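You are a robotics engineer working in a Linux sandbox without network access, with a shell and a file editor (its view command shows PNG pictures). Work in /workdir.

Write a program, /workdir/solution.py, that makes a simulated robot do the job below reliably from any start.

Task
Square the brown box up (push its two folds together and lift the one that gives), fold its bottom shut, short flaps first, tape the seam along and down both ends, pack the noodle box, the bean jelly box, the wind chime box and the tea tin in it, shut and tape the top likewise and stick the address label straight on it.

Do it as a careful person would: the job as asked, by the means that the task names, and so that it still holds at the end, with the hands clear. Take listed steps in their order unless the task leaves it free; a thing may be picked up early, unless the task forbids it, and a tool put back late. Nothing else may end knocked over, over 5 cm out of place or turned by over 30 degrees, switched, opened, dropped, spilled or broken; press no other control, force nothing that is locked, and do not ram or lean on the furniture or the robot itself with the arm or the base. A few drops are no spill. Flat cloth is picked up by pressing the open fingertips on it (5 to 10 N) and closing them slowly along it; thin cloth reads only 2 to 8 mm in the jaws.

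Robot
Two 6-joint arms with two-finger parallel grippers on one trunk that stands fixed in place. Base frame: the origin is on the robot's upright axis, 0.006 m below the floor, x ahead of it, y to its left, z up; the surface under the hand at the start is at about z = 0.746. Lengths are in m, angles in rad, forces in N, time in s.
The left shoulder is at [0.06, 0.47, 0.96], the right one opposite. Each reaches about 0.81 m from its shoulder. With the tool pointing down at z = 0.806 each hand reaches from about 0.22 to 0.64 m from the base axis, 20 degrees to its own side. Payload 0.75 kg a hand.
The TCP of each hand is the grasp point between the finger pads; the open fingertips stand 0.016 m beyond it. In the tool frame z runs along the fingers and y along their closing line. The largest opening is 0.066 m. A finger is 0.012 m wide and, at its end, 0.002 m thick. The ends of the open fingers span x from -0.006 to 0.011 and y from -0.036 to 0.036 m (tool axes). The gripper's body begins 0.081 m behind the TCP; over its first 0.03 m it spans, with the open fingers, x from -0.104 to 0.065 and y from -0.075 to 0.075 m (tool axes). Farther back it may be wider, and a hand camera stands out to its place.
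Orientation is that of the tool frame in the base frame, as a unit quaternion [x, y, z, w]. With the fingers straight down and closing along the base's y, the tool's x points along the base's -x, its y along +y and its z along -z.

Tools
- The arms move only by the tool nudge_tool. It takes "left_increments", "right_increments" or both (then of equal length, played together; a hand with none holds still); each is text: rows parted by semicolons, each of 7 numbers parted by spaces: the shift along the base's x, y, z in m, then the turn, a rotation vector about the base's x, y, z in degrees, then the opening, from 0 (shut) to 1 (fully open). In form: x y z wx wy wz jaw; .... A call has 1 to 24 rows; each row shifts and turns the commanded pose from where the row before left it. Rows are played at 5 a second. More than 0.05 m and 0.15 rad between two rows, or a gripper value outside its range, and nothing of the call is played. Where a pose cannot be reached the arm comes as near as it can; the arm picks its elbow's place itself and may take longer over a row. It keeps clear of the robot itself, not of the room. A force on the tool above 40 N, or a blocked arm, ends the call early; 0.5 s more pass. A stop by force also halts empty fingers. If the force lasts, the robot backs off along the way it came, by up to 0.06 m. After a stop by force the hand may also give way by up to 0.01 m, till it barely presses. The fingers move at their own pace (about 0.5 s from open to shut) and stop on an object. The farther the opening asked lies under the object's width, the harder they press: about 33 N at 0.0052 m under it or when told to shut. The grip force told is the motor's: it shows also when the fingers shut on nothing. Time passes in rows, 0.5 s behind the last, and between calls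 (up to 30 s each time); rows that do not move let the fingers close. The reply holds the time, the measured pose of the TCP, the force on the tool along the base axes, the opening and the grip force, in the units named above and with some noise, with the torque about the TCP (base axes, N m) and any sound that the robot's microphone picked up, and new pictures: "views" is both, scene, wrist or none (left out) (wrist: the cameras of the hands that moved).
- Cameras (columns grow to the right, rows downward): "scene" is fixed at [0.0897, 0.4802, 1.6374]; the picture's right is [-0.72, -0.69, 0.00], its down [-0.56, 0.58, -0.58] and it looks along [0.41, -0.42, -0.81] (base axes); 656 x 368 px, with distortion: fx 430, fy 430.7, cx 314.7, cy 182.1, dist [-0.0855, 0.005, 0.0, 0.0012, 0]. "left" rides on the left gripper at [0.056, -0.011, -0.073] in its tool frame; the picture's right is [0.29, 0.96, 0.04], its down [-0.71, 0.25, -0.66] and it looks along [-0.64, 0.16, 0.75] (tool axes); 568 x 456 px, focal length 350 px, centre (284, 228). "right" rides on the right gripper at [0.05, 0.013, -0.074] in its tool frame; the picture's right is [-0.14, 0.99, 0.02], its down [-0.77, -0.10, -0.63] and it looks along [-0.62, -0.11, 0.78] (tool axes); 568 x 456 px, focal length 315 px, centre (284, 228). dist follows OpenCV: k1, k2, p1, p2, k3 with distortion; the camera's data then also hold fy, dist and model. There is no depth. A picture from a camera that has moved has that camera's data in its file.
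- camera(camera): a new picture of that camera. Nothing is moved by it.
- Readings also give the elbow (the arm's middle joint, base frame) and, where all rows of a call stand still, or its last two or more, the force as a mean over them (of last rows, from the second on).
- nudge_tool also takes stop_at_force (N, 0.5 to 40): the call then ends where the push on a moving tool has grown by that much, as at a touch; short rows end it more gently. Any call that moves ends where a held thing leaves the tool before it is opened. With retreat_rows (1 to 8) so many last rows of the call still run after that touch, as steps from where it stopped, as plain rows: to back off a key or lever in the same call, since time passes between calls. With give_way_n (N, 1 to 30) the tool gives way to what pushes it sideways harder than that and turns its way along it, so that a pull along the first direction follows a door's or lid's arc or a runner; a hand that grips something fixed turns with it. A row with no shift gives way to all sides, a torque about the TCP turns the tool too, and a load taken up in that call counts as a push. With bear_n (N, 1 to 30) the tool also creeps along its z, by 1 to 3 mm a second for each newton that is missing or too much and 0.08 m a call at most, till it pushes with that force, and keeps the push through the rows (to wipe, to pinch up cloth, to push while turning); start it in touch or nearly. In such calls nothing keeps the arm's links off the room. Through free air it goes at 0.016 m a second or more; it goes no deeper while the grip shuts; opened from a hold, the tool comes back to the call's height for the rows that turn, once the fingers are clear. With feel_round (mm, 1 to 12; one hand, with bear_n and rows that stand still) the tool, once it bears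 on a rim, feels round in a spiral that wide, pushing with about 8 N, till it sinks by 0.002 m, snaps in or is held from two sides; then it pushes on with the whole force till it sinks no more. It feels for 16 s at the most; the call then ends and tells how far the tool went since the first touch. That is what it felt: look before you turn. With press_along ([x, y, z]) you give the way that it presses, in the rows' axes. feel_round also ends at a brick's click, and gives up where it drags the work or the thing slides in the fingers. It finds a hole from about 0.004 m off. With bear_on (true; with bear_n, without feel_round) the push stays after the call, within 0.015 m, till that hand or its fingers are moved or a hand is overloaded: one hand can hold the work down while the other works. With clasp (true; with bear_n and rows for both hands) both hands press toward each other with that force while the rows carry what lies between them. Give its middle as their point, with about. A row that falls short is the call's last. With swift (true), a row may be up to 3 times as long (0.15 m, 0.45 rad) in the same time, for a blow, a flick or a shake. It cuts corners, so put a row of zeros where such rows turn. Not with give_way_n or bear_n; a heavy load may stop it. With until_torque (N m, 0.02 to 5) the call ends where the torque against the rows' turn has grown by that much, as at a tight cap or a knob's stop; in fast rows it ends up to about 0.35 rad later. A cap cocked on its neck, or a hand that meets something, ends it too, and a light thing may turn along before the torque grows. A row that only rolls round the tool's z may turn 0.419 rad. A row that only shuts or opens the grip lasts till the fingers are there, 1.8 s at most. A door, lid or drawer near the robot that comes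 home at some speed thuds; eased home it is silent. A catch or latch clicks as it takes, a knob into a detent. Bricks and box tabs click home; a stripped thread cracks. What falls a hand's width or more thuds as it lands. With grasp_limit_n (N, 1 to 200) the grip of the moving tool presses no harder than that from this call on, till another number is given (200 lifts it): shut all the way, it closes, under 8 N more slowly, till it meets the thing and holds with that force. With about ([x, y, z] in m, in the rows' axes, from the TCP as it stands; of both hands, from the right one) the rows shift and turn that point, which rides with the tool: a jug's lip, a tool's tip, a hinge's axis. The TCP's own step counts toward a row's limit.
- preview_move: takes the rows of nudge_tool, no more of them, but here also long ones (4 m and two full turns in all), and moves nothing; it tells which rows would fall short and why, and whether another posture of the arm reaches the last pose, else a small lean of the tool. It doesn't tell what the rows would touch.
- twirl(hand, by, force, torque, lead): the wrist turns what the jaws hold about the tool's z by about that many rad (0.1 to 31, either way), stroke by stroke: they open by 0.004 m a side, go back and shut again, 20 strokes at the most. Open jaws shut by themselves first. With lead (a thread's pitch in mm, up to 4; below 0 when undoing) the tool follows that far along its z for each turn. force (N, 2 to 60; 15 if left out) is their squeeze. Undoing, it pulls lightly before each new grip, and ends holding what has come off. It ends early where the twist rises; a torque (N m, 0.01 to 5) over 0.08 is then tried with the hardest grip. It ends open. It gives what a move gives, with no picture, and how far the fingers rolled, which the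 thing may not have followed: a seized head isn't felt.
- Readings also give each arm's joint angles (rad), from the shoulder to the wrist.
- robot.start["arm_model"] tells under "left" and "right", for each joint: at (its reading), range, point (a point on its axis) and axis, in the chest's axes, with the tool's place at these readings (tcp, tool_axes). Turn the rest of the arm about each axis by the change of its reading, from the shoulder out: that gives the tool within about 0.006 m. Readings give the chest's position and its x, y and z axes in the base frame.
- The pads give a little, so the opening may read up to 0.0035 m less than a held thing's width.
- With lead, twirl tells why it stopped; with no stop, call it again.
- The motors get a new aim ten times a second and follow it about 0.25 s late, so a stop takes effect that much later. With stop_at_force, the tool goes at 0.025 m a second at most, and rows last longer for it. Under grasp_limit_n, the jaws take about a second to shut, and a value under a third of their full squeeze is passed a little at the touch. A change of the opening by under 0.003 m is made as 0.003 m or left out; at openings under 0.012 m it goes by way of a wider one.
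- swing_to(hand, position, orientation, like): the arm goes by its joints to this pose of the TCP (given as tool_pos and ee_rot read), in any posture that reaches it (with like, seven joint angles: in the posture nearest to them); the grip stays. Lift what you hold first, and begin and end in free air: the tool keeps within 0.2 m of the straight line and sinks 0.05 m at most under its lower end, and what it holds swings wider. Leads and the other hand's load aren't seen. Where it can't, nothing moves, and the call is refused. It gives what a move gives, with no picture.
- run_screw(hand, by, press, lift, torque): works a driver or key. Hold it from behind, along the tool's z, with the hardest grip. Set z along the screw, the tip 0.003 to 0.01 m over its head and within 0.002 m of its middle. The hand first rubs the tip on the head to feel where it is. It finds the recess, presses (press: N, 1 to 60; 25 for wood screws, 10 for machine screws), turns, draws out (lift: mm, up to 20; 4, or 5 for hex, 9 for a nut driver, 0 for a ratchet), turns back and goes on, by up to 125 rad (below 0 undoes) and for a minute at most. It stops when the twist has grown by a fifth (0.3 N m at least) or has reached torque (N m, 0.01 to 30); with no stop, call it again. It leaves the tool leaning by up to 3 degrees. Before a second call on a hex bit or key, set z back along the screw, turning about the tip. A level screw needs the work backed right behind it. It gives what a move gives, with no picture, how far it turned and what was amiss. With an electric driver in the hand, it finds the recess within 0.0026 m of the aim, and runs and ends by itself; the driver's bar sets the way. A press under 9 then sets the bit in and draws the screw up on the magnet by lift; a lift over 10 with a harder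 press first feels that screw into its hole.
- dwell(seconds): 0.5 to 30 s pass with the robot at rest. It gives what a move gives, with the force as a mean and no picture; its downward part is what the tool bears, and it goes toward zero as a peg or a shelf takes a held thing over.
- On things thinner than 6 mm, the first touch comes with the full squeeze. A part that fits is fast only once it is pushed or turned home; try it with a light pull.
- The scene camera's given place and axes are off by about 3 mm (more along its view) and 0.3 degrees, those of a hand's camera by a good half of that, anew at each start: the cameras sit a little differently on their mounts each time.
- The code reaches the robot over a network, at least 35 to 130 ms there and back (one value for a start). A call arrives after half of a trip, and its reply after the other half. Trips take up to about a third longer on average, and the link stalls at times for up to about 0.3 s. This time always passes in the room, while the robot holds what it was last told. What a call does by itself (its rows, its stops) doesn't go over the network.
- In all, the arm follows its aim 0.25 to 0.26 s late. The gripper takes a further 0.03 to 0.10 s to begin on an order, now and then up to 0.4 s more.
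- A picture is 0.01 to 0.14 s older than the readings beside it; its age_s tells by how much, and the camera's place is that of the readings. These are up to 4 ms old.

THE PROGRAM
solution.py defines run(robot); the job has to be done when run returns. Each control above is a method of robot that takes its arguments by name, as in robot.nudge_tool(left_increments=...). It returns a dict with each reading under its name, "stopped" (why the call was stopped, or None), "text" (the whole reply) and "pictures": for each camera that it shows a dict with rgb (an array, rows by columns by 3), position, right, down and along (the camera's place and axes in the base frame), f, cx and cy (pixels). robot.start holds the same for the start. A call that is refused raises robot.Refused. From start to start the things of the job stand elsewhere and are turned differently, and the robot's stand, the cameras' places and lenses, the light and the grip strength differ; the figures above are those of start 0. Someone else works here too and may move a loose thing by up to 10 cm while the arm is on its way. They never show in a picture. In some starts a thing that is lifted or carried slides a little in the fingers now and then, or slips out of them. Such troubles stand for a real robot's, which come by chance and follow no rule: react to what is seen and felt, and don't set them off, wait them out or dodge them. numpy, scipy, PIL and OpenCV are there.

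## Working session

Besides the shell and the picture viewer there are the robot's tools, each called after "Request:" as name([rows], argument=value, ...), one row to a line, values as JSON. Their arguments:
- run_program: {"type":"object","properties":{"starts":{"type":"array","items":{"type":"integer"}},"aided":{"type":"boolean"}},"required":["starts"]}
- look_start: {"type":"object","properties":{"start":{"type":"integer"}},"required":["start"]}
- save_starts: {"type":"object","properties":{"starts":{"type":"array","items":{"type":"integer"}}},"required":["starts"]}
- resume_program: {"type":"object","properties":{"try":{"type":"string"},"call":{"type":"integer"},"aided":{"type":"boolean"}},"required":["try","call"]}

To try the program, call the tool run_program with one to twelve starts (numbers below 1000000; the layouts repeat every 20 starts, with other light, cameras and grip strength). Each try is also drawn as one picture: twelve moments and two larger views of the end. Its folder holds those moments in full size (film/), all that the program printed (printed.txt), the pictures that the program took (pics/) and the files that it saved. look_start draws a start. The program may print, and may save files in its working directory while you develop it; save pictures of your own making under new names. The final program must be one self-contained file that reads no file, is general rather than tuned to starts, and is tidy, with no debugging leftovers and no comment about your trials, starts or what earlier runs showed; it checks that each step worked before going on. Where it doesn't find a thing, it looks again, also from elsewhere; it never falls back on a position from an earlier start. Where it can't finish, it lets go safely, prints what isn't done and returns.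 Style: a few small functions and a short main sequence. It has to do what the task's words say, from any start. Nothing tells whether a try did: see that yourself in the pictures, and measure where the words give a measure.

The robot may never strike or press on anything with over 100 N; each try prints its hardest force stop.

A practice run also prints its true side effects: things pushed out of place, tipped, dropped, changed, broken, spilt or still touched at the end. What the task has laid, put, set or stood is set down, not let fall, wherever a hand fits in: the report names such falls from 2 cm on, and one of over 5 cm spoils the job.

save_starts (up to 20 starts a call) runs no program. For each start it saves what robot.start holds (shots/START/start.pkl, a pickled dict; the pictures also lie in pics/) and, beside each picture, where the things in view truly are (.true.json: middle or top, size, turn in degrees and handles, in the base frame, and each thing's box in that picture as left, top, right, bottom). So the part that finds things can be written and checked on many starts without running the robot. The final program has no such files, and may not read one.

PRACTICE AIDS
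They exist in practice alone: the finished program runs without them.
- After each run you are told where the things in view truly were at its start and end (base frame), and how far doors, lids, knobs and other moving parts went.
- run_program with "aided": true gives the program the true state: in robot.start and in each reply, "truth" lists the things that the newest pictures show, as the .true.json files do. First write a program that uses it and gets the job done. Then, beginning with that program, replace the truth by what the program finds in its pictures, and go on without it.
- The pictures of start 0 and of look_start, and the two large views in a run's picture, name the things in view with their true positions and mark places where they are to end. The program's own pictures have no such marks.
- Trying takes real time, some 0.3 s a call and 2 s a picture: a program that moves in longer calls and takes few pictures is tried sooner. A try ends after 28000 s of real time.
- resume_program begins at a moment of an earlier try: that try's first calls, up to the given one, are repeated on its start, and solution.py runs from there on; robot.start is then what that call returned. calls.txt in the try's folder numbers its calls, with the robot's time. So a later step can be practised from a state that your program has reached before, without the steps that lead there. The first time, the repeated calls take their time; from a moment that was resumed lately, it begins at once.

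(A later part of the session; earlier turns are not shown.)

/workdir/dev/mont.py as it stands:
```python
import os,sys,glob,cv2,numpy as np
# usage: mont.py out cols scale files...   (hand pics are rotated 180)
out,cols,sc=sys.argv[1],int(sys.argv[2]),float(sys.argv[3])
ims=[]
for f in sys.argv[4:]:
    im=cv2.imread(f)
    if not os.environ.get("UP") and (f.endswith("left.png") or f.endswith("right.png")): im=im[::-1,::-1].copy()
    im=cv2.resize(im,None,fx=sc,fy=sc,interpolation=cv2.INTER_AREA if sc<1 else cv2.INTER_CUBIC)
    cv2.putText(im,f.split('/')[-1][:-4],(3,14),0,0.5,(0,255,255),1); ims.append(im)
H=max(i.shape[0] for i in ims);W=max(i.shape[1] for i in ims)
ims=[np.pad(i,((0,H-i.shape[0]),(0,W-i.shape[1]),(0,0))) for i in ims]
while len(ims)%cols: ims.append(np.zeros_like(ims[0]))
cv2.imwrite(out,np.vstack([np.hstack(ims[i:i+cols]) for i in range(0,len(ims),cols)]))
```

```bash
cd /workdir && cat dev/lab.py dev/tr.py dev/main_runner.py solution.py logs.sh dev/ed.py
```

```text
"""Development helpers: loads src/*.py into this namespace, logs, truth."""
import glob, pickle, sys, traceback
for _f in sorted(glob.glob('/workdir/src/*.py')):
    exec(compile(open(_f).read(), _f, 'exec'))
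np.set_printoptions(precision=3, suppress=True, linewidth=200)
_log = None; DRY = False
def log(*a):
    global _log
    if _log is None: _log = open('log.txt', 'a')
    print(*a, file=_log, flush=True)
STD = ('clock','left_','right_','chest','left joints','right joints')
class Spy:
    """Counts calls and logs anything unusual in replies."""
    def __init__(s, robot, n=0): s._r = robot; s.n = n; s.start = robot.start; s.Refused = robot.Refused; s.truth = {}
    def __getattr__(s, name):
        def call(**kw):
            s.n += 1
            r = getattr(s._r, name)(**kw)
            extra = [l for l in r['text'].split('\n') if not l.startswith(STD+('stops so far',)) and l != 'taken']
            if 'left_torque' in r: print(s.n,r['clock'],*[v for a in('left','right') for k in('_joint angles','_contact_force','_torque') for v in r[a+k]],file=open('readings.txt','a'))
            if extra: log('  #', s.n, name, extra)
            if r['pictures'] and 'truth' in r: s.fresh = {t['name']: t for t in r['truth']}; s.truth.update(s.fresh)
            return r
        return call
def box_state(spy, cams=('scene',)):
    T = {}
    for c in cams: spy.camera(camera=c); T.update(spy.fresh)
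    s = ' '.join(''.join(w[0] for w in n.split()[2:]) + '=%.0f' % t['now'] for n, t in sorted(T.items(), key=lambda k: k[0].split()[::-1]) if 'now' in t)
    b = T.get('brown box'); i = T.get('brown box inside')
    return f"[{spy.n}] {s} | " + (f"{b['centre']} {b['yaw']} {b['tilt']}" if b else '') + (f" in {i['top']} {i['yaw']}" if i else '')
def err(arm): return ((arm.at - arm.aim)[:3, 3] * 1000).round(1)
def ortho(v, T, xr, yr, res=0.0004, grid=0.02):
    """Picture resampled on the xy plane of pose T, x to the right and y up, with a grid."""
    xs = np.arange(*xr, res); ys = np.arange(*yr, res)[::-1]
    G = np.stack([*np.meshgrid(xs, ys), np.zeros((len(ys), len(xs)))], -1)
    im = np.nan_to_num(v.sample(v.project(apply(T, G)))).astype(np.uint8)[..., ::-1].copy()
    if grid:
        o = im.copy()
        for g in np.arange(np.ceil(xr[0]/grid), xr[1]/grid) * grid:
            c = int((g - xr[0]) / res); cv2.line(o, (c, 0), (c, len(ys)), (0, 255, 0) if abs(g) > 1e-6 else (0, 0, 255))
        for g in np.arange(np.ceil(yr[0]/grid), yr[1]/grid) * grid:
            r = int((ys[0] - g) / res); cv2.line(o, (0, r), (len(xs), r), (0, 255, 0) if abs(g) > 1e-6 else (0, 0, 255))
        im = cv2.addWeighted(im, 0.7, o, 0.3, 0)
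        for g in np.arange(np.ceil(xr[0]/grid), xr[1]/grid) * grid: cv2.putText(im, '%d' % round(g*1000), (int((g - xr[0]) / res) + 1, 10), 0, 0.35, (0, 0, 255))
        for g in np.arange(np.ceil(yr[0]/grid), yr[1]/grid) * grid: cv2.putText(im, '%d' % round(g*1000), (1, int((ys[0] - g) / res) - 1), 0, 0.35, (0, 0, 255))
    return im
import os
KINDS={k.name:k for k in (NOODLES,JELLY,CHIME,TIN,GUN,LABEL)}
class _P(pickle.Pickler):
    def persistent_id(s,o): return o.name if isinstance(o,Kind) else 'robot' if isinstance(o,Spy) else None
def unpickle(f,spy=None):
    u=pickle.Unpickler(open(f,'rb')); u.persistent_load=lambda n:KINDS.get(n,spy); return u.load()
def dump(o,f): _P(open(f,'wb')).dump(o)
def save(b, name):
    """Checkpoint: resume with resume_program(try, call=n)."""
    spy = b.robot; r = b.call('dwell',seconds=0.5)
    print(name, os.path.basename(os.getcwd()), spy.n, key(r), file=open('/workdir/ckpt/index.txt', 'a'))
    dump((b, spy.n, spy.truth, name), '/workdir/ckpt/%s.pkl' % key(r))
    log('CKPT', name, os.path.basename(os.getcwd()), spy.n, 't=%.0f'%r['clock'])
def key(r): return '%.1f_%.4f_%.4f_%.4f' % (r['clock'], sum(r['left_tool_pos']), sum(r['right_tool_pos']), sum(r['left_joint angles'])+sum(r['right_joint angles']))
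def load(robot):
    k = vec(*map(float, key(robot.start).split('_')))
    f = min(glob.glob('/workdir/ckpt/*.pkl'), key=lambda f: norm((vec(*map(float, os.path.basename(f)[:-4].split('_'))) - k) * (0.0001, 1, 1, .3)))
    spy=Spy(robot); b, spy.n, spy.truth, name = unpickle(f,spy)
    if norm(k-vec(*map(float, os.path.basename(f)[:-4].split('_'))))>.01: log('loaded', f, key(robot.start))
    for a in b.arms: a.read(robot.start)
    return b, name
def guard(f):
    def run(robot):
        try: f(robot)
        except Exception as e: log('FAIL',repr(e)[:200],'>'.join(f'{x.name}:{x.lineno}' for x in traceback.extract_tb(e.__traceback__) if '/src/' in x.filename or not isinstance(e,Trouble)))
    return run
def thing(spy,name):
    t=spy.truth.get(name,{}); return {k:t[k] for k in ('centre','yaw','tilt','handles','size') if k in t}
ROLLER0=vec(.1415,-.0505,.029)
def true_gun_in_hand(spy,R):
    """tool pose in the gun frame"""
    spy.camera(camera='right'); t=spy.truth['red tape gun']; c,h=apply(inv(R.at),[t['centre'],t['handles'][0]])
    x=unit((c-h)*(1,0,1)); T=pose((c[0],0.017,c[2]),np.column_stack([x,Y,np.cross(x,Y)]))@shift(0,0,-.029)
    return inv(T)
def true_flat(spy,name,cam='scene'):
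    spy.camera(camera=cam); t=spy.truth[name]; return level(*t['centre'][:2],t['foot_top_z'][0],t['yaw'])
def true_box(spy,cams=('scene',)):
    """frame: x left->right wall, y front->back, z toward the bottom flaps; returns T, a"""
    T={}
    for c in dict.fromkeys(cams+('left','right')):
        if c in cams or sum('brown box' in n for n in T)<5: spy.camera(camera=c); T.update(spy.fresh)
    if sum('brown box' in n for n in T)<3: return BASE,np.nan
    walls={k:T['brown box %s wall'%k] for k in ('left','right','back') if 'brown box %s wall'%k in T}
    a=np.mean([180-w['now'] if k=='back' else w['now'] for k,w in walls.items()]) if walls else 90
    s=vec(cos(a),sin(a),0); n=vec(sin(a),-cos(a),0)
    mid={'front':-.08*s-.002*Y,'back':.08*s+.002*Y,'left':-.115*X-.002*n,'right':.115*X+.002*n}
    P=[(mid['front'],T['brown box']['centre'])] if 'brown box' in T else []
    P+=[(mid[k],w['centre']) for k,w in walls.items()]
    for k in mid:
        for e,sg in (('bottom',1),('top',-1)):
            f=T.get(f'brown box {k} {e} flap')
            if f: P.append((mid[k]+sg*Z*(.0505 if k in('front','back') else .0465),f['pivot']))
    A,Bm=np.array(P).transpose(1,0,2); Rm=Rotation.align_vectors(Bm-Bm.mean(0),A-A.mean(0))[0].as_matrix()
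    return pose(Bm.mean(0)-Rm@A.mean(0),Rm),a
def ptxt(T): return f"{T[:3,3].round(3)} yaw {yaw_of(T):.1f} up {T[2,:3].round(2)}"
"""Wraps the program's functions so that they log against the truth."""
import sys,time; sys.path.insert(0,'/workdir/dev')
import lab; from lab import *
TRUE={'noodle box':('noodle box',90,180),'bean jelly box':('bean jelly box',90,180),'wind chime box':('wind chime box',0,90),'tea tin':('tea tin',0,1e-3),'tape gun':('red tape gun',0,360),'address label':('address label',0,360)}
def wrapm(owner,name):
    def deco(f):
        old=getattr(owner,name); setattr(owner,name,lambda *a,**k:f(old,*a,**k))
    return deco
def off(b,t):
    n,dy,per=TRUE[t.kind.name]; tr=b.robot.truth.get(n)
    return f"{n.split()[-2]} {np.r_[(t.T[:2,3]-tr['centre'][:2])*1e3,wrap(yaw_of(t.T)-tr['yaw']-dy,per)].round().astype(int)}" if tr else n
def short(c): return ' '.join(f"{k[:4]}={v:.3g}" if np.isscalar(v) else '' for k,v in (c or {}).items())
LAST={}
lab.print=lambda *a,**k: print(*a,**k) if k else log('  >',*[np.round(x,4) if isinstance(x,(float,np.ndarray)) else x for x in a])
@wrapm(lab,'fit')
def _(old,views,blocks_of,guess,doubt,colour,hidden,*a,**k):
    r=old(views,blocks_of,guess,doubt,colour,hidden,*a,**k); LAST.setdefault('fits',[]).append((r,views,blocks_of(r.values),hidden)); return r
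def keep(b,tag):
    F=LAST.pop('fits',[])
    if F: r,views,blocks,hidden=max(F,key=lambda f:f[0].share); dump((r,[strip(v) for v in views],blocks,b),'fit_%03d_%s.pkl'%(b.robot.n,tag))
    return [int(f[0].share*100) for f in F]
def strip(v):
    w=View.__new__(View); w.__dict__={k:x for k,x in v.__dict__.items() if k not in('rgb','tint','lightness')}; return w
@wrapm(Bench,'locate')
def _(old,b,kind,views,near=None):
    LAST.pop('fits',0); t,s=old(b,kind,views,near); log('  locate',off(b,t),'%.2f'%s,'near' if near else '')
    if near or s<.6: keep(b,kind.name.split()[-2])
    return t,s
@wrapm(Bench,'calibrate')
def _(old,b,views):
    r=old(b,views); from data import true_flatbox
    if b.robot.truth: log('  cal',((r.values[:4]-true_flatbox(b.robot.truth))*(1e3,1e3,1e3,1)).round(1),'%.2f'%r.share)
    dump(([strip(v) for v in views],b,b.robot.truth),'scan.pkl'); keep(b,'cal'); return r
@wrapm(Bench,'find_box')
def _(old,b,*a,**k):
    LAST.pop('fits',0); before=b.box
    try: return old(b,*a,**k)
    finally:
        s=f"  box {keep(b,'box')} moved {((b.box.T-before.T)[:2,3]*1e3).round()} {wrap(yaw_of(b.box.T)-yaw_of(before.T)):.0f} c={b.box.corner:.0f} {b.box.upper.round().astype(int)}"
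        if b.robot.truth:
            T,c=true_box(b.robot,('scene','left','right')); s+=f" err {((b.box.T-T)[:3,3]*1e3).round()} {wrap(yaw_of(b.box.T)-yaw_of(T),180):.1f} "+flaps_txt(b.robot.truth)
        log(s)
def flaps_txt(T):
    g=lambda n:'%.0f'%T[n]['now'] if n in T else '?'
    return 'c='+g('brown box left wall')+''.join(f" {e[0]}["+' '.join(g(f'brown box {w} {e} flap') for w in('right','back','left','front'))+']' for e in('bottom','top'))
@wrapm(Motion,'call')
def _(old,m,control,arms=(),**k):
    try: return old(m,control,arms,**k)
    except Trouble as e: log('  !',m.robot.n,str(e)[:150]); raise
def runner(steps,last=None):
    @guard
    def run(robot):
        if robot.start['clock']<.01:
            spy=Spy(robot); spy.truth={t['name']:t for t in robot.start.get('truth',[])}; b=Bench(spy); todo=list(steps)
        else: b,name=load(robot); todo=list(steps)[list(steps).index(name)+1:]
        for name in todo:
            steps[name](b); save(b,name)
            if name==last: break
    return run
@wrapm(Bench,'reach')
def _(old,b,arm,plan):
    if plan.cost>float(os.environ.get('MIN',.7)) or VERBOSE and plan.cost and plan.way and len(plan.way)>1: log(f'  plan {arm.name} {plan.cost:.2f}',short(plan.choice),why(b,arm,plan))
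    return old(b,arm,plan)
VERBOSE=True
def why(b,arm,plan):
    if plan.q is None or not plan.way or plan.cost<.3: return ''
    Q=list(itertools.accumulate(plan.way[1:], lambda near, T: arm.ik(T, near), initial=plan.q)); k=int(np.argmax([arm.strain(q) for q in Q]))
    G=[clearance(arm.hand_points(T,plan.opening),b.room()+[k for k in b.loose() if min(k.gaps(np.array([apply(W,TIP[:3,3]) for W in plan.way])))>0]) for T in plan.way]
    C=[clearance(apply(T,(lambda p:p[p[:,2]<-.03])(hand_skin(round(plan.opening,3)))),b.carton()) for T in plan.way]
    return f"(card {min(C)*1e3:.0f}@{np.argmin(C)} strain {arm.strain(Q[k]):.2f}@{k}/{len(Q)} d={norm(arm.links(Q[k])[1]-arm.shoulder):.3f} q={Q[k].round(1)}; gap {min(G)*1e3:.0f}@{np.argmin(G)})"
@wrapm(Bench,'refine')
def _(old,b,thing,views,*a):
    if a: LAST.pop('fits',0)
    t,s=old(b,thing,views,*a)
    if a: log('  close',off(b,t),'z%.0f'%((t.T[2,3]-b.robot.truth.get(TRUE[t.kind.name][0],{}).get('foot_top_z',[0])[0])*1e3),keep(b,'close'),'change',((t.T-thing.T)[:2,3]*1e3).round(1))
    return t,s
@wrapm(lab,'set_aside')
def _(old,b,kind,points):
    T=b.things[kind].T; log('  set aside',kind.name); old(b,kind,points); log('  by',(b.things[kind].T-T)[:2,3])
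@wrapm(lab,'bring_to_hand')
def _(old,b,k,r):
    log('  bring',k.name[:9],b.things[k].T[:2,3].round(2)); old(b,k,r); log('  to',b.things[k].T[:2,3].round(2))
@wrapm(lab,'check_hold')
def _(old,b,arm):
    LAST.pop('fits',0)
    try: old(b,arm)
    finally:
        if 'fits' in LAST:
            r=LAST['fits'][-1][0]; t=b.robot.truth.get(TRUE[arm.held.kind.name][0]); H=arm.held.moved(arm.at); s=''
            if t: s='err %s'%((apply(H.T,(0,0,.029 if H.kind is GUN else H.size[2]/2))-t['centre'])*1e3).round()
            if t and H.kind is GUN: s+=' handle %s'%(apply(inv(H.T),t['handles'][0])*1e3-apply(inv(H.T),t['centre'])*1e3).round()
            log('  hold',keep(b,'hold'),(r.values*([1e3]*3+[57.3]*3)).round(1),s)
TRACE={}   # every, cams, upto: split slow moves and log after each part
def tipof(a,T=BASE): return (apply(inv(T)@a.at,TIP[:3,3])*1e3).round().astype(int)
@wrapm(Motion,'move')
def _(old,m,ways,speed=.1):
    n=len(next(iter(ways.values())))
    if not TRACE or speed>=.1: return old(m,ways,speed)
    k=TRACE.get('every',1)
    for i in range(0,n,k):
        old(m,{a:w[i:i+k] for a,w in ways.items()},speed); r=m.call('dwell',seconds=.5)
        T,c=true_box(m.robot,TRACE.get('cams',('scene',)))
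        if 'show' in TRACE: log(f'   {min(i+k,n)}/{n} #{m.robot.n}',TRACE['show'](m,T,c,r))
        else: log(f'   {min(i+k,n)}/{n} #{m.robot.n}',flaps_txt(m.robot.truth),T[:3,3].round(3),'%.0f'%yaw_of(T),T[2,:3].round(2),*[f"{a.name[0]}{err(a).round().astype(int)}{np.round(r[a.name+'_contact_force']).astype(int)}" for a in ways])
        TRACE['upto']=TRACE.get('upto',99)-1
        if TRACE['upto']<=0: raise Trouble('trace over')
def show_tape(m,T,c,r):
    T=T@turn(X,180*(T[2,2]<0)); R=m.right; t=m.robot.truth['red tape gun']; H=R.at@R.held.T; v=np.subtract(t['centre'],t['handles'][0])@H[:3,:3]
    tw=np.degrees(np.arctan2(v[1],v[0]))-10.2; G=pose(t['centre'],H[:3,:3])@turn(Z,tw); P=apply(inv(T)@G,ROLLER.T[:3,3]-(0,0,.029))
    return f"rol {((P-(0,0,TOP))*1e3).round()} tw {tw:.0f} dr {np.degrees(v[2]/.095):.0f} w {R.width*1e3:.1f} tq {np.dot(r['right_torque'],R.at[:3,2]):.2f} box {((T-m.box.T)[:3,3]*1e3).round()} {yaw_of(T):.0f}"
Motion.heard=[]; Arm.busy=False; Arm.held=None
import sys; sys.path.insert(0,'/workdir/dev')
from tr import *
steps=dict(survey=Bench.survey,lay=lay_out_goods,square=square_up,stand=lambda b:roll_box(b,on_work_spot(b,ACROSS)),short=fold_short_flaps,turn=lambda b:take_by_flaps(b,{b.right:3},on_work_spot(b,ASLANT)),
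 long=fold_long_flaps,see=tape_seam,flip=flip,spread=spread_flaps,noodles=lambda b:again(b,pack,NOODLES),jelly=lambda b:again(b,pack,JELLY),chime=lambda b:again(b,pack,CHIME),tin=lambda b:again(b,pack,TIN),
 top=shut_top,tape2=tape_seam,label=stick_label)
#TRACE.update(every=4)
run=runner(steps,'label')
import sys; sys.path.insert(0,'/workdir/dev')
from tr import *
@guard
def run(robot):
    b,_=load(robot)
    gun=take_gun(b)
    TRACE.update(every=1,show=show_tape)
    run_tape(b); TRACE.clear()
    b.go(b.left, raised(b.left.at, 0.04)); b.left.busy=False
    put_gun(b,gun); log(is_taped(b)); save(b,'tape2')
#!/bin/bash
# logs of the newest run (all starts)
cd /workdir; N=${1:-$(ls runs | tail -1 | cut -c1-3)}; for d in runs/${N}_*; do echo "== $(basename $d)"; cat $d/log.txt; done
def edit(p,*pairs):
    import glob; p=p if '/' in p else glob.glob('/workdir/src/'+p+'*.py')[0]
    s=open(p).read()
    for a,b in zip(pairs[::2],pairs[1::2]):
        if isinstance(a,tuple): i=s.index(a[0]); j=s.index(a[1],i) if a[1] else len(s); s=s[:i]+b+s[j:]; continue
        assert s.count(a)==1,(s.count(a),a)
        s=s.replace(a,b)
    open(p,'w').write(s)
```

```bash
cd /workdir && ./logs.sh 104 | cut -c1-200; echo; ./logs.sh 093 | cut -c1-200 | head -80
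```

```text
== 104_start19
  locate tape [ 1 -6  0] 0.73 near
  plan right 0.09 open=0.04 spin=180 pitc=0 
  close tape [ 0 -6  0] z0 [55] change [-0.5  0.3]
  hold [59, 61, 14, 62] [-0.3 -0.2  1.9  0.7  0.  -0.9] err [ 5. -6.  1.] handle [-94. -16.  -1.]
  plan right 0.06 open=0 lean=-25 
  hold [66, 66, 21, 66] [-0.9 -1.3  0.4  0.7 -0.4 -0. ] err [ 7. -8.  2.] handle [-94. -15.  -1.]
   1/3 #721 rol [157.  -1.  53.] tw -1 dr 1 w 21.8 tq 0.00 box [-5.  7. -3.] -36
   2/3 #724 rol [148.   1. -65.] tw -1 dr 1 w 21.8 tq -0.03 box [-5.  7. -3.] -36
   3/3 #727 rol [137.  -0. -63.] tw -1 dr 1 w 21.8 tq -0.04 box [-5.  7. -3.] -36
  # 728 nudge_tool ['heard: rip']
   1/3 #730 rol [132.  -1. -56.] tw 13 dr 1 w 25.2 tq -0.96 box [-5.  7. -3.] -36
  # 731 nudge_tool ['heard: snap, rip']
   2/3 #733 rol [132.   0. -35.] tw 14 dr 1 w 25.5 tq -0.88 box [-5.  7. -3.] -36
  # 734 nudge_tool ['heard: rip']
   3/3 #736 rol [130.   0. -10.] tw 14 dr 0 w 25.7 tq -0.84 box [-5.  7. -3.] -36
   1/2 #739 rol [132.  -0.  -7.] tw 2 dr 1 w 22.3 tq -0.12 box [-5.  7. -3.] -36
   2/2 #742 rol [132.  -2.   9.] tw 2 dr 1 w 22.3 tq 0.02 box [-5.  7. -3.] -36
  hold [51, 52, 17, 34] [-2.5  0.2  2.3  0.1  6.6  0.9] err [ 5. -9. -1.] handle [-94. -18.   6.]
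   1/2 #747 rol [118.   1.  18.] tw 0 dr -4 w 22.3 tq -0.10 box [-5.  7. -3.] -36
   2/2 #750 rol [111.   1.  14.] tw 0 dr -4 w 22.3 tq -0.13 box [-5.  7. -3.] -36
  # 751 nudge_tool ['heard: rip']
   1/2 #753 rol [114.   0.   9.] tw -3 dr -3 w 21.9 tq 0.62 box [-5.  7. -3.] -36
  # 754 nudge_tool ['heard: rip, rip']
   2/2 #756 rol [65. -1. 10.] tw -4 dr -4 w 21.9 tq 0.12 box [-5.  7. -3.] -36
   1/1 #759 rol [65. -1. 10.] tw -4 dr -4 w 21.9 tq 0.11 box [-5.  7. -3.] -36
   1/1 #763 rol [62. -1. 11.] tw -5 dr -4 w 21.9 tq 0.13 box [-5.  7. -3.] -36
  > hold [ 0.002 -0.001 -0.   ]
   1/3 #767 rol [17. -3. 10.] tw -4 dr -4 w 21.9 tq 0.03 box [-5.  7. -3.] -36
  # 768 nudge_tool ['heard: snap, rip, rip, rip']
   2/3 #770 rol [-47.  -3.  10.] tw -4 dr -4 w 21.9 tq 0.12 box [-5.  7. -3.] -36
  # 771 nudge_tool ['heard: rip']
  # 772 nudge_tool ['heard: rip, rip']
   3/3 #774 rol [-131.   -6.   -4.] tw -2 dr -1 w 21.8 tq 0.28 box [-5.  7. -3.] -36
   1/3 #777 rol [-125.   -4.    3.] tw -3 dr -2 w 21.8 tq 0.34 box [-5.  7. -3.] -36
   2/3 #780 rol [-136.   -4.    5.] tw -2 dr -2 w 21.8 tq 0.42 box [-5.  7. -3.] -36
   3/3 #783 rol [-142.   -3.  -18.] tw -3 dr -2 w 21.8 tq 0.27 box [-5.  7. -3.] -36
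  # 784 nudge_tool ['heard: rip']
   1/3 #786 rol [-134.   -1.  -26.] tw -7 dr -1 w 22.6 tq 0.67 box [-5.  7. -3.] -36
   2/3 #789 rol [-133.   -1.  -41.] tw -7 dr -1 w 22.8 tq 0.65 box [-5.  7. -3.] -36
   3/3 #792 rol [-134.   -1.  -60.] tw -8 dr -1 w 22.8 tq 0.63 box [-5.  7. -3.] -36
  # 793 nudge_tool ['heard: snap, rip']
   1/1 #795 rol [-134.   -1.  -71.] tw -9 dr -1 w 23.1 tq 0.54 box [-5.  7. -3.] -36
   1/3 #798 rol [-154.   -4.  -64.] tw -9 dr -1 w 23.1 tq 0.20 box [-5.  7. -3.] -36
   2/3 #801 rol [-175.   -5.  -49.] tw -8 dr -1 w 23.1 tq 0.10 box [-5.  7. -3.] -36
  # 802 nudge_tool ['heard: snap']
   3/3 #804 rol [-206.   -4.   62.] tw -8 dr -1 w 23.1 tq 0.11 box [-5.  7. -3.] -36
  # 808 nudge_tool ['right hand out of reach, approached as far as the arm can: row 6 (row 6: joint 6 at its end (1 is at the shoulder); short by 0.012 m and 0.07 rad)']
  ! 808 a move was cut short: out of reach
  box [86] moved [ 1. -0.] 0 c=87 [90 90 90 90] err [ 6. -7.  3.] -0.6 c=92 b[90 90 90 90] t[90 90 90 90]
  > [1.5 1.5 1.5 1.4 1.5 1.5 1.4 1.5]
  > [0.9 0.9 0.9 0.9 0.9 0.9 0.9 0.9]
  > [ 2.4  2.4  2.4  2.4  2.4  2.4  2.4  2.4  2.4  2.4  2.4  2.4  2.4  1.4  1.   1.   1.3  2.5  2.5  2.5  2.5 11.8]
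False
CKPT tape2 104_start19 834 t=1254

== 093_start19
  box [80] moved [ 8. -4.] 1 c=92 [90 91 90 91] err [ 5. -6.  1.] -0.5 c=92 b[90 90 90 90] t[0 3 0 -0]
  > [0. 0. 0. 0. 0. 0. 0. 0. 0.]
  > [2.6 2.5 2.5 2.4 2.4 2.4 2.3 2.3 2.3]
  > [2.5 2.5 2.5 2.4 2.4 2.3 2.3 2.3 2.4 2.3 2.3 2.4 2.3 2.4 2.3 2.4 2.4 2.4 2.3 2.4 2.4 5.5]
  > [0. 0. 0. 0. 0. 0. 0. 0. 0.]
  > [2.6 2.5 2.5 2.4 2.4 2.4 2.3 2.3 2.3]
  > [2.5 2.5 2.5 2.5 2.5 2.5 2.5 2.5 2.5 2.5 2.5 2.5 2.4 2.4 2.5 2.5 2.5 2.5 2.5 2.5 2.6 5.5]
taped False
CKPT see 093_start19 442 t=613
  plan left 0.10 open=0.066 lean=25 back=24 
  plan right 0.04 open=0.066 lean=25 back=12 
   3/12 #447 c=92 b[90 90 90 90] t[0 3 0 -0] [ 0.436 -0.044  0.867] -26 [-0. -0.  1.] l[1 1 1][-8 15  1] r[ 2 -1  1][-8 -7  2]
   6/12 #450 c=92 b[90 90 90 90] t[0 3 0 -0] [ 0.427 -0.035  0.867] -50 [ 0.   -0.01  1.  ] l[ 2  2 -1][-13  13   0] r[ 2 -3 -1][16  7 -3]
   9/12 #453 c=92 b[90 90 90 90] t[0 3 0 -0] [ 0.417 -0.023  0.867] -76 [0. 0. 1.] l[2 2 0][-14  11  -1] r[-1 -1  0][11  8 -4]
   12/12 #456 c=92 b[90 90 90 90] t[0 3 0 -0] [ 0.414 -0.019  0.867] -84 [ 0. -0.  1.] l[ 1 -1 -1][-2 -1 -8] r[-1  0 -1][ 1  1 -9]
  box [93] moved [-0.  0.] 1 c=92 [90 91 90 91] err [ 6. -6.  1.] -0.3 c=92 b[90 90 90 90] t[0 3 0 0]
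  plan left 0.12 open=0.056 slan=75 
  plan right 0.05 open=0.056 slan=0 
   3/17 #472 c=92 b[90 90 90 90] t[0 3 0 -1] [ 0.417 -0.017  0.867] -85 [0. 0. 1.] l[9 7 3][-12  24  11] r[ 6 -8  2][-11 -21   7]
   6/17 #475 c=92 b[90 90 90 90] t[0 3 0 -2] [ 0.419 -0.018  0.889] -86 [ 0. -0.  1.] l[10  7  1][  9   8 -14] r[ 6 -8  1][ 10 -11 -10]
   9/17 #478 c=92 b[90 90 90 90] t[0 3 0 -1] [ 0.433 -0.017  0.911] -87 [-0.   -0.62  0.78] l[11 10 -1][-10  18   0] r[ 7 -9  1][-14 -16   4]
   12/17 #481 c=92 b[90 90 90 90] t[0 3 0 -1] [ 0.446 -0.019  0.865] -89 [ 0.02 -0.97  0.22] l[12 12 -2][-14  17   4] r[  9 -14   3][-14 -16   7]
   15/17 #484 c=92 b[90 90 90 90] t[0 3 0 -1] [ 0.453 -0.019  0.82 ] -89 [ 0.01 -1.    0.  ] l[12 12  4][-14  17   9] r[ 12 -15   6][-14 -19  10]
   17/17 #487 c=92 b[90 90 90 90] t[0 3 0 -1] [ 0.449 -0.018  0.819] -89 [-0. -1.  0.] l[ 1 -2  2][15 -4 -9] r[0 1 3][15  5 -8]
  box [89] moved [-5.  1.] 1 c=92 [90 88 89 91] err [ 6. -6.  1.] -0.3 c=92 b[90 90 90 90] t[0 1 0 -1]
  plan left 0.14 open=0.04 lean=40 alon=0 spin=1 
  plan right 0.09 open=0.04 lean=40 alon=0 spin=-1 
   1/1 #503 c=92 b[90 90 90 90] t[0 1 0 -1] [ 0.449 -0.018  0.819] -89 [-0. -1. -0.] l[ 0 -1  2][-5 12  5] r[0 1 2][ -5 -10   5]
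   3/9 #507 c=92 b[90 90 90 90] t[-16 1 -15 -1] [ 0.437 -0.019  0.843] -89 [ 0.02 -0.89 -0.45] l[-2 -2 -2][ -1  -2 -11] r[-1  2  1][ 0  1 -9]
   6/9 #510 c=92 b[90 90 90 90] t[-41 1 -40 -1] [ 0.421 -0.021  0.83 ] -88 [ 0.01 -0.42 -0.91] l[-2 -2  0][-15   6  -1] r[0 1 2][-15  -4   0]
   9/9 #513 c=92 b[90 90 90 90] t[-58 1 -57 -1] [ 0.412 -0.022  0.79 ] -88 [ 0.01  0.01 -1.  ] l[ 0 -2  2][-18   7   6] r[0 0 2][-3 -1  5]
   1/1 #517 c=92 b[90 90 90 90] t[-29 1 -35 -1] [0.411 0.015 0.787] -90 [-0.  0. -1.] l[ 0 -2  0][17 -6 -8] r[-2  1  0][19  5 -7]
  box [77] moved [-4. 34.] 0 c=88 [-34   1 -29   0] err [ 6. -5.  3.] -0.0 c=92 b[90 90 90 90] t[-29 1 -28 -1]
  plan right 0.10 open=0.04 lean=40 alon=0 spin=1 
   1/1 #532 c=92 b[90 90 90 90] t[-29 1 -28 -1] [0.411 0.015 0.787] -90 [ 0. -0. -1.] r[0 2 2][2 2 6]
   3/9 #536 c=92 b[90 90 90 90] t[-29 0 -28 -1] [0.412 0.005 0.787] -75 [-0. -0. -1.] r[0 2 2][-12 -11   1]
   6/9 #539 c=92 b[90 90 90 90] t[-29 0 -28 -1] [ 0.413 -0.011  0.787] -52 [ 0.  0. -1.] r[-1  0  2][-15 -11   0]
   9/9 #542 c=92 b[90 90 90 90] t[-29 0 -28 -1] [ 0.416 -0.02   0.787] -37 [-0. -0. -1.] r[0 1 2][-17 -12   0]
   1/1 #546 c=92 b[90 90 90 90] t[-29 0 -28 -1] [ 0.416 -0.02   0.787] -37 [ 0.  0. -1.] r[-1  0 -1][-1 -1 -8]
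  box [84] moved [ 1. -1.] -0 c=88 [-29  -2 -29   3] err [ 6. -5.  3.] -0.4 c=92 b[90 90 90 90] t[-29 0 -28 -1]
CKPT flip 093_start19 558 t=755
```

```bash
cd /workdir && ls runs | tail -30 | tr '\n' ' '; ls runs/104_start19 runs/104_start19/film | head -60; cat dev/dry.py dev/dry_more.py dry.sh
```

```text
075_start19 076_start19 077_start19 078_start19 079_start19 080_start19 081_start19 082_start19 083_start19 084_start19 085_start19 086_start19 087_start19 088_start19 089_start19 090_start19 091_start19 092_start19 093_start19 094_start19 095_start19 096_start19 097_start19 098_start19 099_start19 100_start19 101_start19 102_start19 103_start19 104_start19 runs/104_start19:
calls.txt
film
film.png
fit_700_tape.pkl
fit_706_close.pkl
fit_714_hold.pkl
fit_718_hold.pkl
fit_744_hold.pkl
fit_824_box.pkl
log.txt
pics
printed.txt
readings.txt
solution.py

runs/104_start19/film:
00_1052s.png
01_1111s.png
02_1117s.png
03_1125s.png
04_1133s.png
05_1148s.png
06_1159s.png
07_1172s.png
08_1180s.png
09_1187s.png
10_1195s.png
11_1254s.png
"""Kinematics-only run with true places: python3 dev/dry.py first last [layouts]"""
import sys,os,time; sys.path.insert(0,'/workdir/dev'); sys.path.insert(0,'/workdir')
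os.makedirs('/workdir/tmp/dry',exist_ok=True); os.chdir('/workdir/tmp/dry')
import lab; from data import *
import solution, tr; tr.TRACE.clear()
tr.log=lambda *a: OUT.append(' '.join(map(str,a)).strip()); tr.VERBOSE='-v' in sys.argv; args=[a for a in sys.argv[1:] if a!='-v']
class Fake:
    class Refused(Exception): pass
    def __init__(s,start): s.start=start; s.state=dict(start); s.t=0; s.n=0; s.truth={}
    def out(s,dt):
        s.t+=dt; s.n+=1
        for a in s.b.arms:
            s.state[a.name+'_joint angles']=np.insert(a.wanted,2,0); s.state[a.name+'_gripper_width']=a.opening; s.state[a.name+'_grasp_force']=22
            if a.opening==0:
                for t in s.b.things.values():
                    if norm(apply(t.T,t.kind.hold(t.size) if t.kind is not LABEL else (0,0,9))-apply(a.aim,TIP[:3,3]))<.035: s.state[a.name+'_gripper_width']=t.blocks()[-1].size[1]
                if a.cargo: s.state[a.name+'_gripper_width']=a.width
        return dict(s.state,text='',stopped=None)
    def swing_to(s,**k): return s.out(2)
    def nudge_tool(s,**k): return s.out(.6+max(v.count(';')+1 for v in k.values() if isinstance(v,str))/5)
    def dwell(s,seconds): return s.out(seconds)
Bench.snap=lambda b,arm=None: None
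Bench.locate=lambda b,kind,views,near=None:(b.things[kind],1)
Bench.refine=lambda b,t,*a:(t,1)
def fb(b,**k):
    for a in b.free_arms():
        b.look(a,b.box.T[:3,3],0,45,.38)
    return b.box
Bench.find_box=fb
if os.path.exists('/workdir/dev/dry_more.py'): exec(open('/workdir/dev/dry_more.py').read())
names=list(solution.steps); QUIET=[]
CACHE=args[0][0]=='+'; args[0]=args[0].lstrip('+')
if ':' in args[0]: first,args[0]=args[0].split(':'); QUIET=names[:names.index(first)]
if 'square' in QUIET: solution.steps['square']=lambda b: setattr(b,'box',lying_carton(*(apply(b.box.T,(.1,0,0))[:2]*(0,1)+(work_spot(b)[0],0)),b.table[2,3],yaw_of(b.box.T),90))
for s,T in layouts():
    if args[1:] and str(s) not in args[1:]: continue
    OUT=[]; f=Fake(pickle.load(open(f'/workdir/shots/{s}/start.pkl','rb'))); b=f.b=Bench(f); p=true_flatbox(T); t0=time.time()
    b.box=lying_carton(*p,2); b.table=shift(np.clip(p[0]-.16,.235,.325),0,p[2])
    T.setdefault('red tape gun',dict(centre=[p[0]+.04,-.44],yaw=10,size=[0,0,0]))
    for n,(k,dy) in TRUE.items(): b.things[k]=Thing(k,level(*T[n]['centre'][:2],p[2],T[n]['yaw']+dy),vec(*T[n]['size'])[[1,0,2] if dy else [0,1,2]] if len(k.size) else vec())
    b.homes=dict(b.things)
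    for a in b.arms: b.swing(a,PARKED)
    try:
        if CACHE: name='load'; b,f.state=unpickle(f'{s}_{QUIET[-1]}.pkl'); b.robot=f; f.b=b
        for name in names[len(QUIET) if CACHE else 1:names.index(args[0])+1]:
            k=len(OUT); solution.steps[name](b)
            b.robot=None; dump((b,{k:v for k,v in f.state.items() if k!='pictures'}),f'{s}_{name}.pkl'); b.robot=f
            if len(OUT)>k: OUT.insert(k,f'[{name}]')
            OUT[:]=[o for o in OUT if not o.startswith('>')]
            if name in QUIET and name!='lay': del OUT[k:]
    except Exception as e: OUT.append(f'FAIL [{name}] {e} @'+'>'.join(x.name for x in traceback.extract_tb(e.__traceback__) if '/src/' in x.filename))
    print(s,'t=%.0f cpu=%.0f'%(f.t,time.time()-t0),' | '.join(OUT),flush=True)
_hd=lab.hold_down
def hd(b,T):
    try: _hd(b,T)
    except Trouble as e:
        if 'level' not in str(e): raise
lab.hold_down=hd
lab.check_hold=lambda b,arm:None

_play=Motion.play; NEAR={}
def play(m,paths,**k):
    if any(a.busy for a in m.arms) or len(paths)==2 or norm(m.left.aim[:3,3]-m.right.aim[:3,3])<.35:
        n=max(map(len,paths.values()))
        for i in range(0,n,2):
            ql,qr=(paths[a][min(i,len(paths[a])-1)] if a in paths else a.goal for a in m.arms)
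            g=clearance(m.left.hand_points(m.left.fk(ql),m.left.opening),m.right.blocks(qr))
            if g<NEAR.get('g',.018): NEAR.update(g=g,at='>'.join(x.name+':%d'%x.lineno for x in traceback.extract_stack() if '/src/' in x.filename and 'b_arm' not in x.filename)+' %d/%d'%(i,n))
    _play(m,paths,**k)
    if NEAR: OUT.append('HANDS %.0f %s'%(NEAR['g']*1e3,NEAR['at'])); NEAR.clear()
Motion.play=play
if os.environ.get('NP'): Arm.pressing=lambda a,T,*k:T
lab.is_taped=lambda b:b.find_box()
if os.environ.get('TAB'):
    _ch=Arm.choose
    def ch(a,way_of,blocks,touched=(),br=(),**R):
        p=_ch(a,way_of,blocks,touched,br,**R); key=os.environ['TAB']
        if key in R and p.cost>float(os.environ.get('MIN',1)):
            for v in R[key]:
                q=_ch(a,way_of,blocks,touched,br,**{**R,key:[v]})
                if q.q is None: print(v,'inf'); continue
                P=hand_skin(round(q.opening,3)); P=P[P[:,2]<-.03]
                print(v,'%.2f'%q.cost,tr.short(q.choice),'strain',np.round([min(map(a.strain,a.postures(T))) for T in q.way],1),'gap',[int(1e3*clearance(a.hand_points(T,q.opening),blocks)) for T in q.way],'touch',[int(1e3*clearance(apply(T,P),touched)) for T in q.way])
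        return p
    Arm.choose=ch
#!/bin/bash
# all layouts on two processors
cd /workdir; export OMP_NUM_THREADS=1 OPENBLAS_NUM_THREADS=1
python3 dev/dry.py "$@" 0 1 2 3 4 5 6 7 8 9 > tmp/d0.txt 2>&1 & python3 dev/dry.py "$@" 10 11 12 13 14 15 16 17 18 19 > tmp/d1.txt 2>&1; wait; cat tmp/d0.txt tmp/d1.txt | sed 's/ q=\[[^]]*\];//g; s/plan //g; s/open=0.0/o/g; s/ d=0.[0-9]*//g; s/t=[0-9]* cpu=//; s/ | /|/g; s/strain/s/g; s/gap 30@0//g; s/card 30@0//g; s/the \([a-z]*\) hand has no room or no reach//' | cut -c1-${W:-400}
```

```bash
cd /workdir && python3 dev/mont.py tmp/a.png 3 1 runs/104_start19/film/0[1-9]*.png && python3 -c "
from PIL import Image; print(Image.open('tmp/a.png').size)"; ./logs.sh 091 | cut -c1-160 | head -60
```

```text
(1920, 1200)
== 091_start19
  plan right 0.40 open=0 lean=-5 (strain 0.76@0/24 d=0.515 q=[ 0.3  0.5  1.3 -1.4 -0.8  1.4]; gap 30@0)
  hold [61, 65, 23, 63] [ 0.4 -0.3  1.4  0.1  2.3  0.7] err [ 6. -7.  3.] handle [-94. -15.  -1.]
   1/3 #318 rol [159.  -0.  46.] tw -1 dr 0 w 21.8 tq 0.15 box [-6.  6. -1.] -27 [0. 0.] b[90 90 90 90]
   2/3 #321 rol [147.   1. -58.] tw -1 dr -0 w 21.8 tq -0.04 box [-6.  6. -1.] -27 [0. 0.] b[90 90 90 90]
   3/3 #324 rol [137.  -0. -58.] tw -1 dr 0 w 21.8 tq -0.06 box [-6.  6. -1.] -27 [0. 0.] b[90 90 90 90]
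  > lag 0.0021
   1/3 #327 rol [130.   2. -61.] tw 14 dr -1 w 25.7 tq -1.01 box [-7.  6. -1.] -27 [0. 0.] b[90 90 90 90]
  # 328 nudge_tool ['heard: rip']
   2/3 #330 rol [131.   1. -39.] tw 15 dr -1 w 25.8 tq -0.78 box [-7.  6. -1.] -27 [0. 0.] b[90 90 90 90]
  # 331 nudge_tool ['heard: rip']
   3/3 #333 rol [130.   1. -12.] tw 14 dr -0 w 25.8 tq -0.70 box [-7.  6. -1.] -27 [0. 0.] b[90 90 90 90]
  > lag 0.0034
   1/2 #336 rol [133.  -0. -12.] tw -0 dr -0 w 21.8 tq 0.10 box [-7.  6. -1.] -27 [0. 0.] b[90 90 90 90]
   2/2 #339 rol [133.   0.   5.] tw 0 dr -0 w 21.8 tq 0.12 box [-7.  6. -1.] -27 [0. 0.] b[90 90 90 90]
  > lag 0.0019
  hold [52, 49, 33, 38] [-6.7 -1.2  2.2  0.5  0.8  0.6] err [ 5. -8.  1.] handle [-94. -17.   4.]
   1/2 #344 rol [119.   2.  16.] tw 0 dr -2 w 21.8 tq -0.03 box [-7.  6. -1.] -27 [0. 0.] b[90 90 90 90]
   2/2 #347 rol [113.   1.  15.] tw 0 dr -2 w 21.8 tq -0.00 box [-7.  6. -1.] -27 [0. 0.] b[90 90 90 90]
  > lag -0.0
  # 348 nudge_tool ['heard: rip']
   1/2 #350 rol [112.   3.   9.] tw -1 dr -2 w 21.8 tq 0.20 box [-7.  6. -1.] -27 [0. 0.] b[90 90 90 90]
  # 351 nudge_tool ['heard: rip']
   2/2 #353 rol [77.  2. 10.] tw -1 dr -2 w 21.8 tq 0.10 box [-7.  6. -0.] -27 [0. 0.] b[90 90 90 90]
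  > lag 0.0059
   1/1 #356 rol [73.  2.  9.] tw -0 dr -2 w 21.8 tq 0.14 box [-7.  6. -0.] -27 [0. 0.] b[90 90 90 90]
  > lag 0.0006
   1/1 #359 rol [72.  2. 10.] tw -1 dr -3 w 21.8 tq 0.09 box [-7.  6. -0.] -27 [0. 0.] b[90 90 90 90]
   1/1 #363 rol [70.  2. 10.] tw -1 dr -2 w 21.8 tq 0.14 box [-7.  6. -0.] -27 [0. 0.] b[90 90 90 90]
  > hold [ 0.001 -0.001  0.002]
  # 365 nudge_tool ['heard: rip, rip']
   1/3 #367 rol [29. -1. 10.] tw -1 dr -2 w 21.8 tq -0.01 box [-7.  6. -1.] -27 [0. 0.] b[90 90 90 90]
  # 368 nudge_tool ['heard: rip, rip, rip']
   2/3 #370 rol [-31.  -1.  10.] tw -1 dr -2 w 21.8 tq -0.14 box [-7.  6. -1.] -27 [0. 0.] b[90 90 90 90]
  # 371 nudge_tool ['heard: rip, rip']
  # 372 nudge_tool ['heard: rip, rip']
   3/3 #374 rol [-109.   -1.   11.] tw 1 dr -3 w 21.9 tq -0.35 box [-7.  5. -1.] -27 [0. 0.] b[90 90 90 90]
  > lag 0.0015
   1/3 #377 rol [-119.   -1.    8.] tw -1 dr -2 w 21.8 tq 0.12 box [-7.  5. -1.] -27 [0. 0.] b[90 90 90 90]
   2/3 #380 rol [-131.   -2.    7.] tw -1 dr -2 w 21.8 tq 0.23 box [-7.  5. -1.] -27 [0. 0.] b[90 90 90 90]
   3/3 #383 rol [-134.   -2.   -7.] tw -1 dr -2 w 21.8 tq 0.35 box [-7.  5. -1.] -27 [0. 0.] b[90 90 90 90]
  > lag 0.0032
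  # 384 nudge_tool ['heard: rip']
   1/3 #386 rol [-130.   -1.  -10.] tw -3 dr -1 w 22.3 tq 0.76 box [-7.  5. -1.] -27 [0. 0.] b[90 90 90 90]
   2/3 #389 rol [-131.    1.  -12.] tw -1 dr -2 w 21.8 tq 0.07 box [ 2.  5. -1.] -27 [ 0. -0.] b[90 90 90 90]
  # 390 nudge_tool ['heard: rip']
   3/3 #392 rol [-131.   -3.  -53.] tw -2 dr -2 w 21.8 tq 0.56 box [ 4.  5. -1.] -26 [-0. -0.] b[90 90 90 90]
  > lag 0.0089
   1/1 #395 rol [-130.   -3.  -61.] tw -1 dr -2 w 21.8 tq 0.48 box [ 4.  5. -1.] -26 [-0. -0.] b[90 90 90 90]
  > lag -0.0005
   1/3 #398 rol [-145.   -4.  -58.] tw -2 dr -2 w 21.8 tq 0.31 box [ 4.  5. -1.] -26 [-0. -0.] b[90 90 90 90]
   2/3 #401 rol [-165.   -5.  -60.] tw -2 dr -2 w 21.8 tq 0.22 box [ 4.  5. -1.] -26 [-0. -0.] b[90 90 90 90]
  # 403 nudge_tool ['heard: snap']
   3/3 #405 rol [-193.   -1.   68.] tw -2 dr -2 w 21.8 tq 0.19 box [ 4.  5. -1.] -26 [-0. -0.] b[90 90 90 90]
  > lag -0.0005
CKPT tape 091_start19 406 t=548
```

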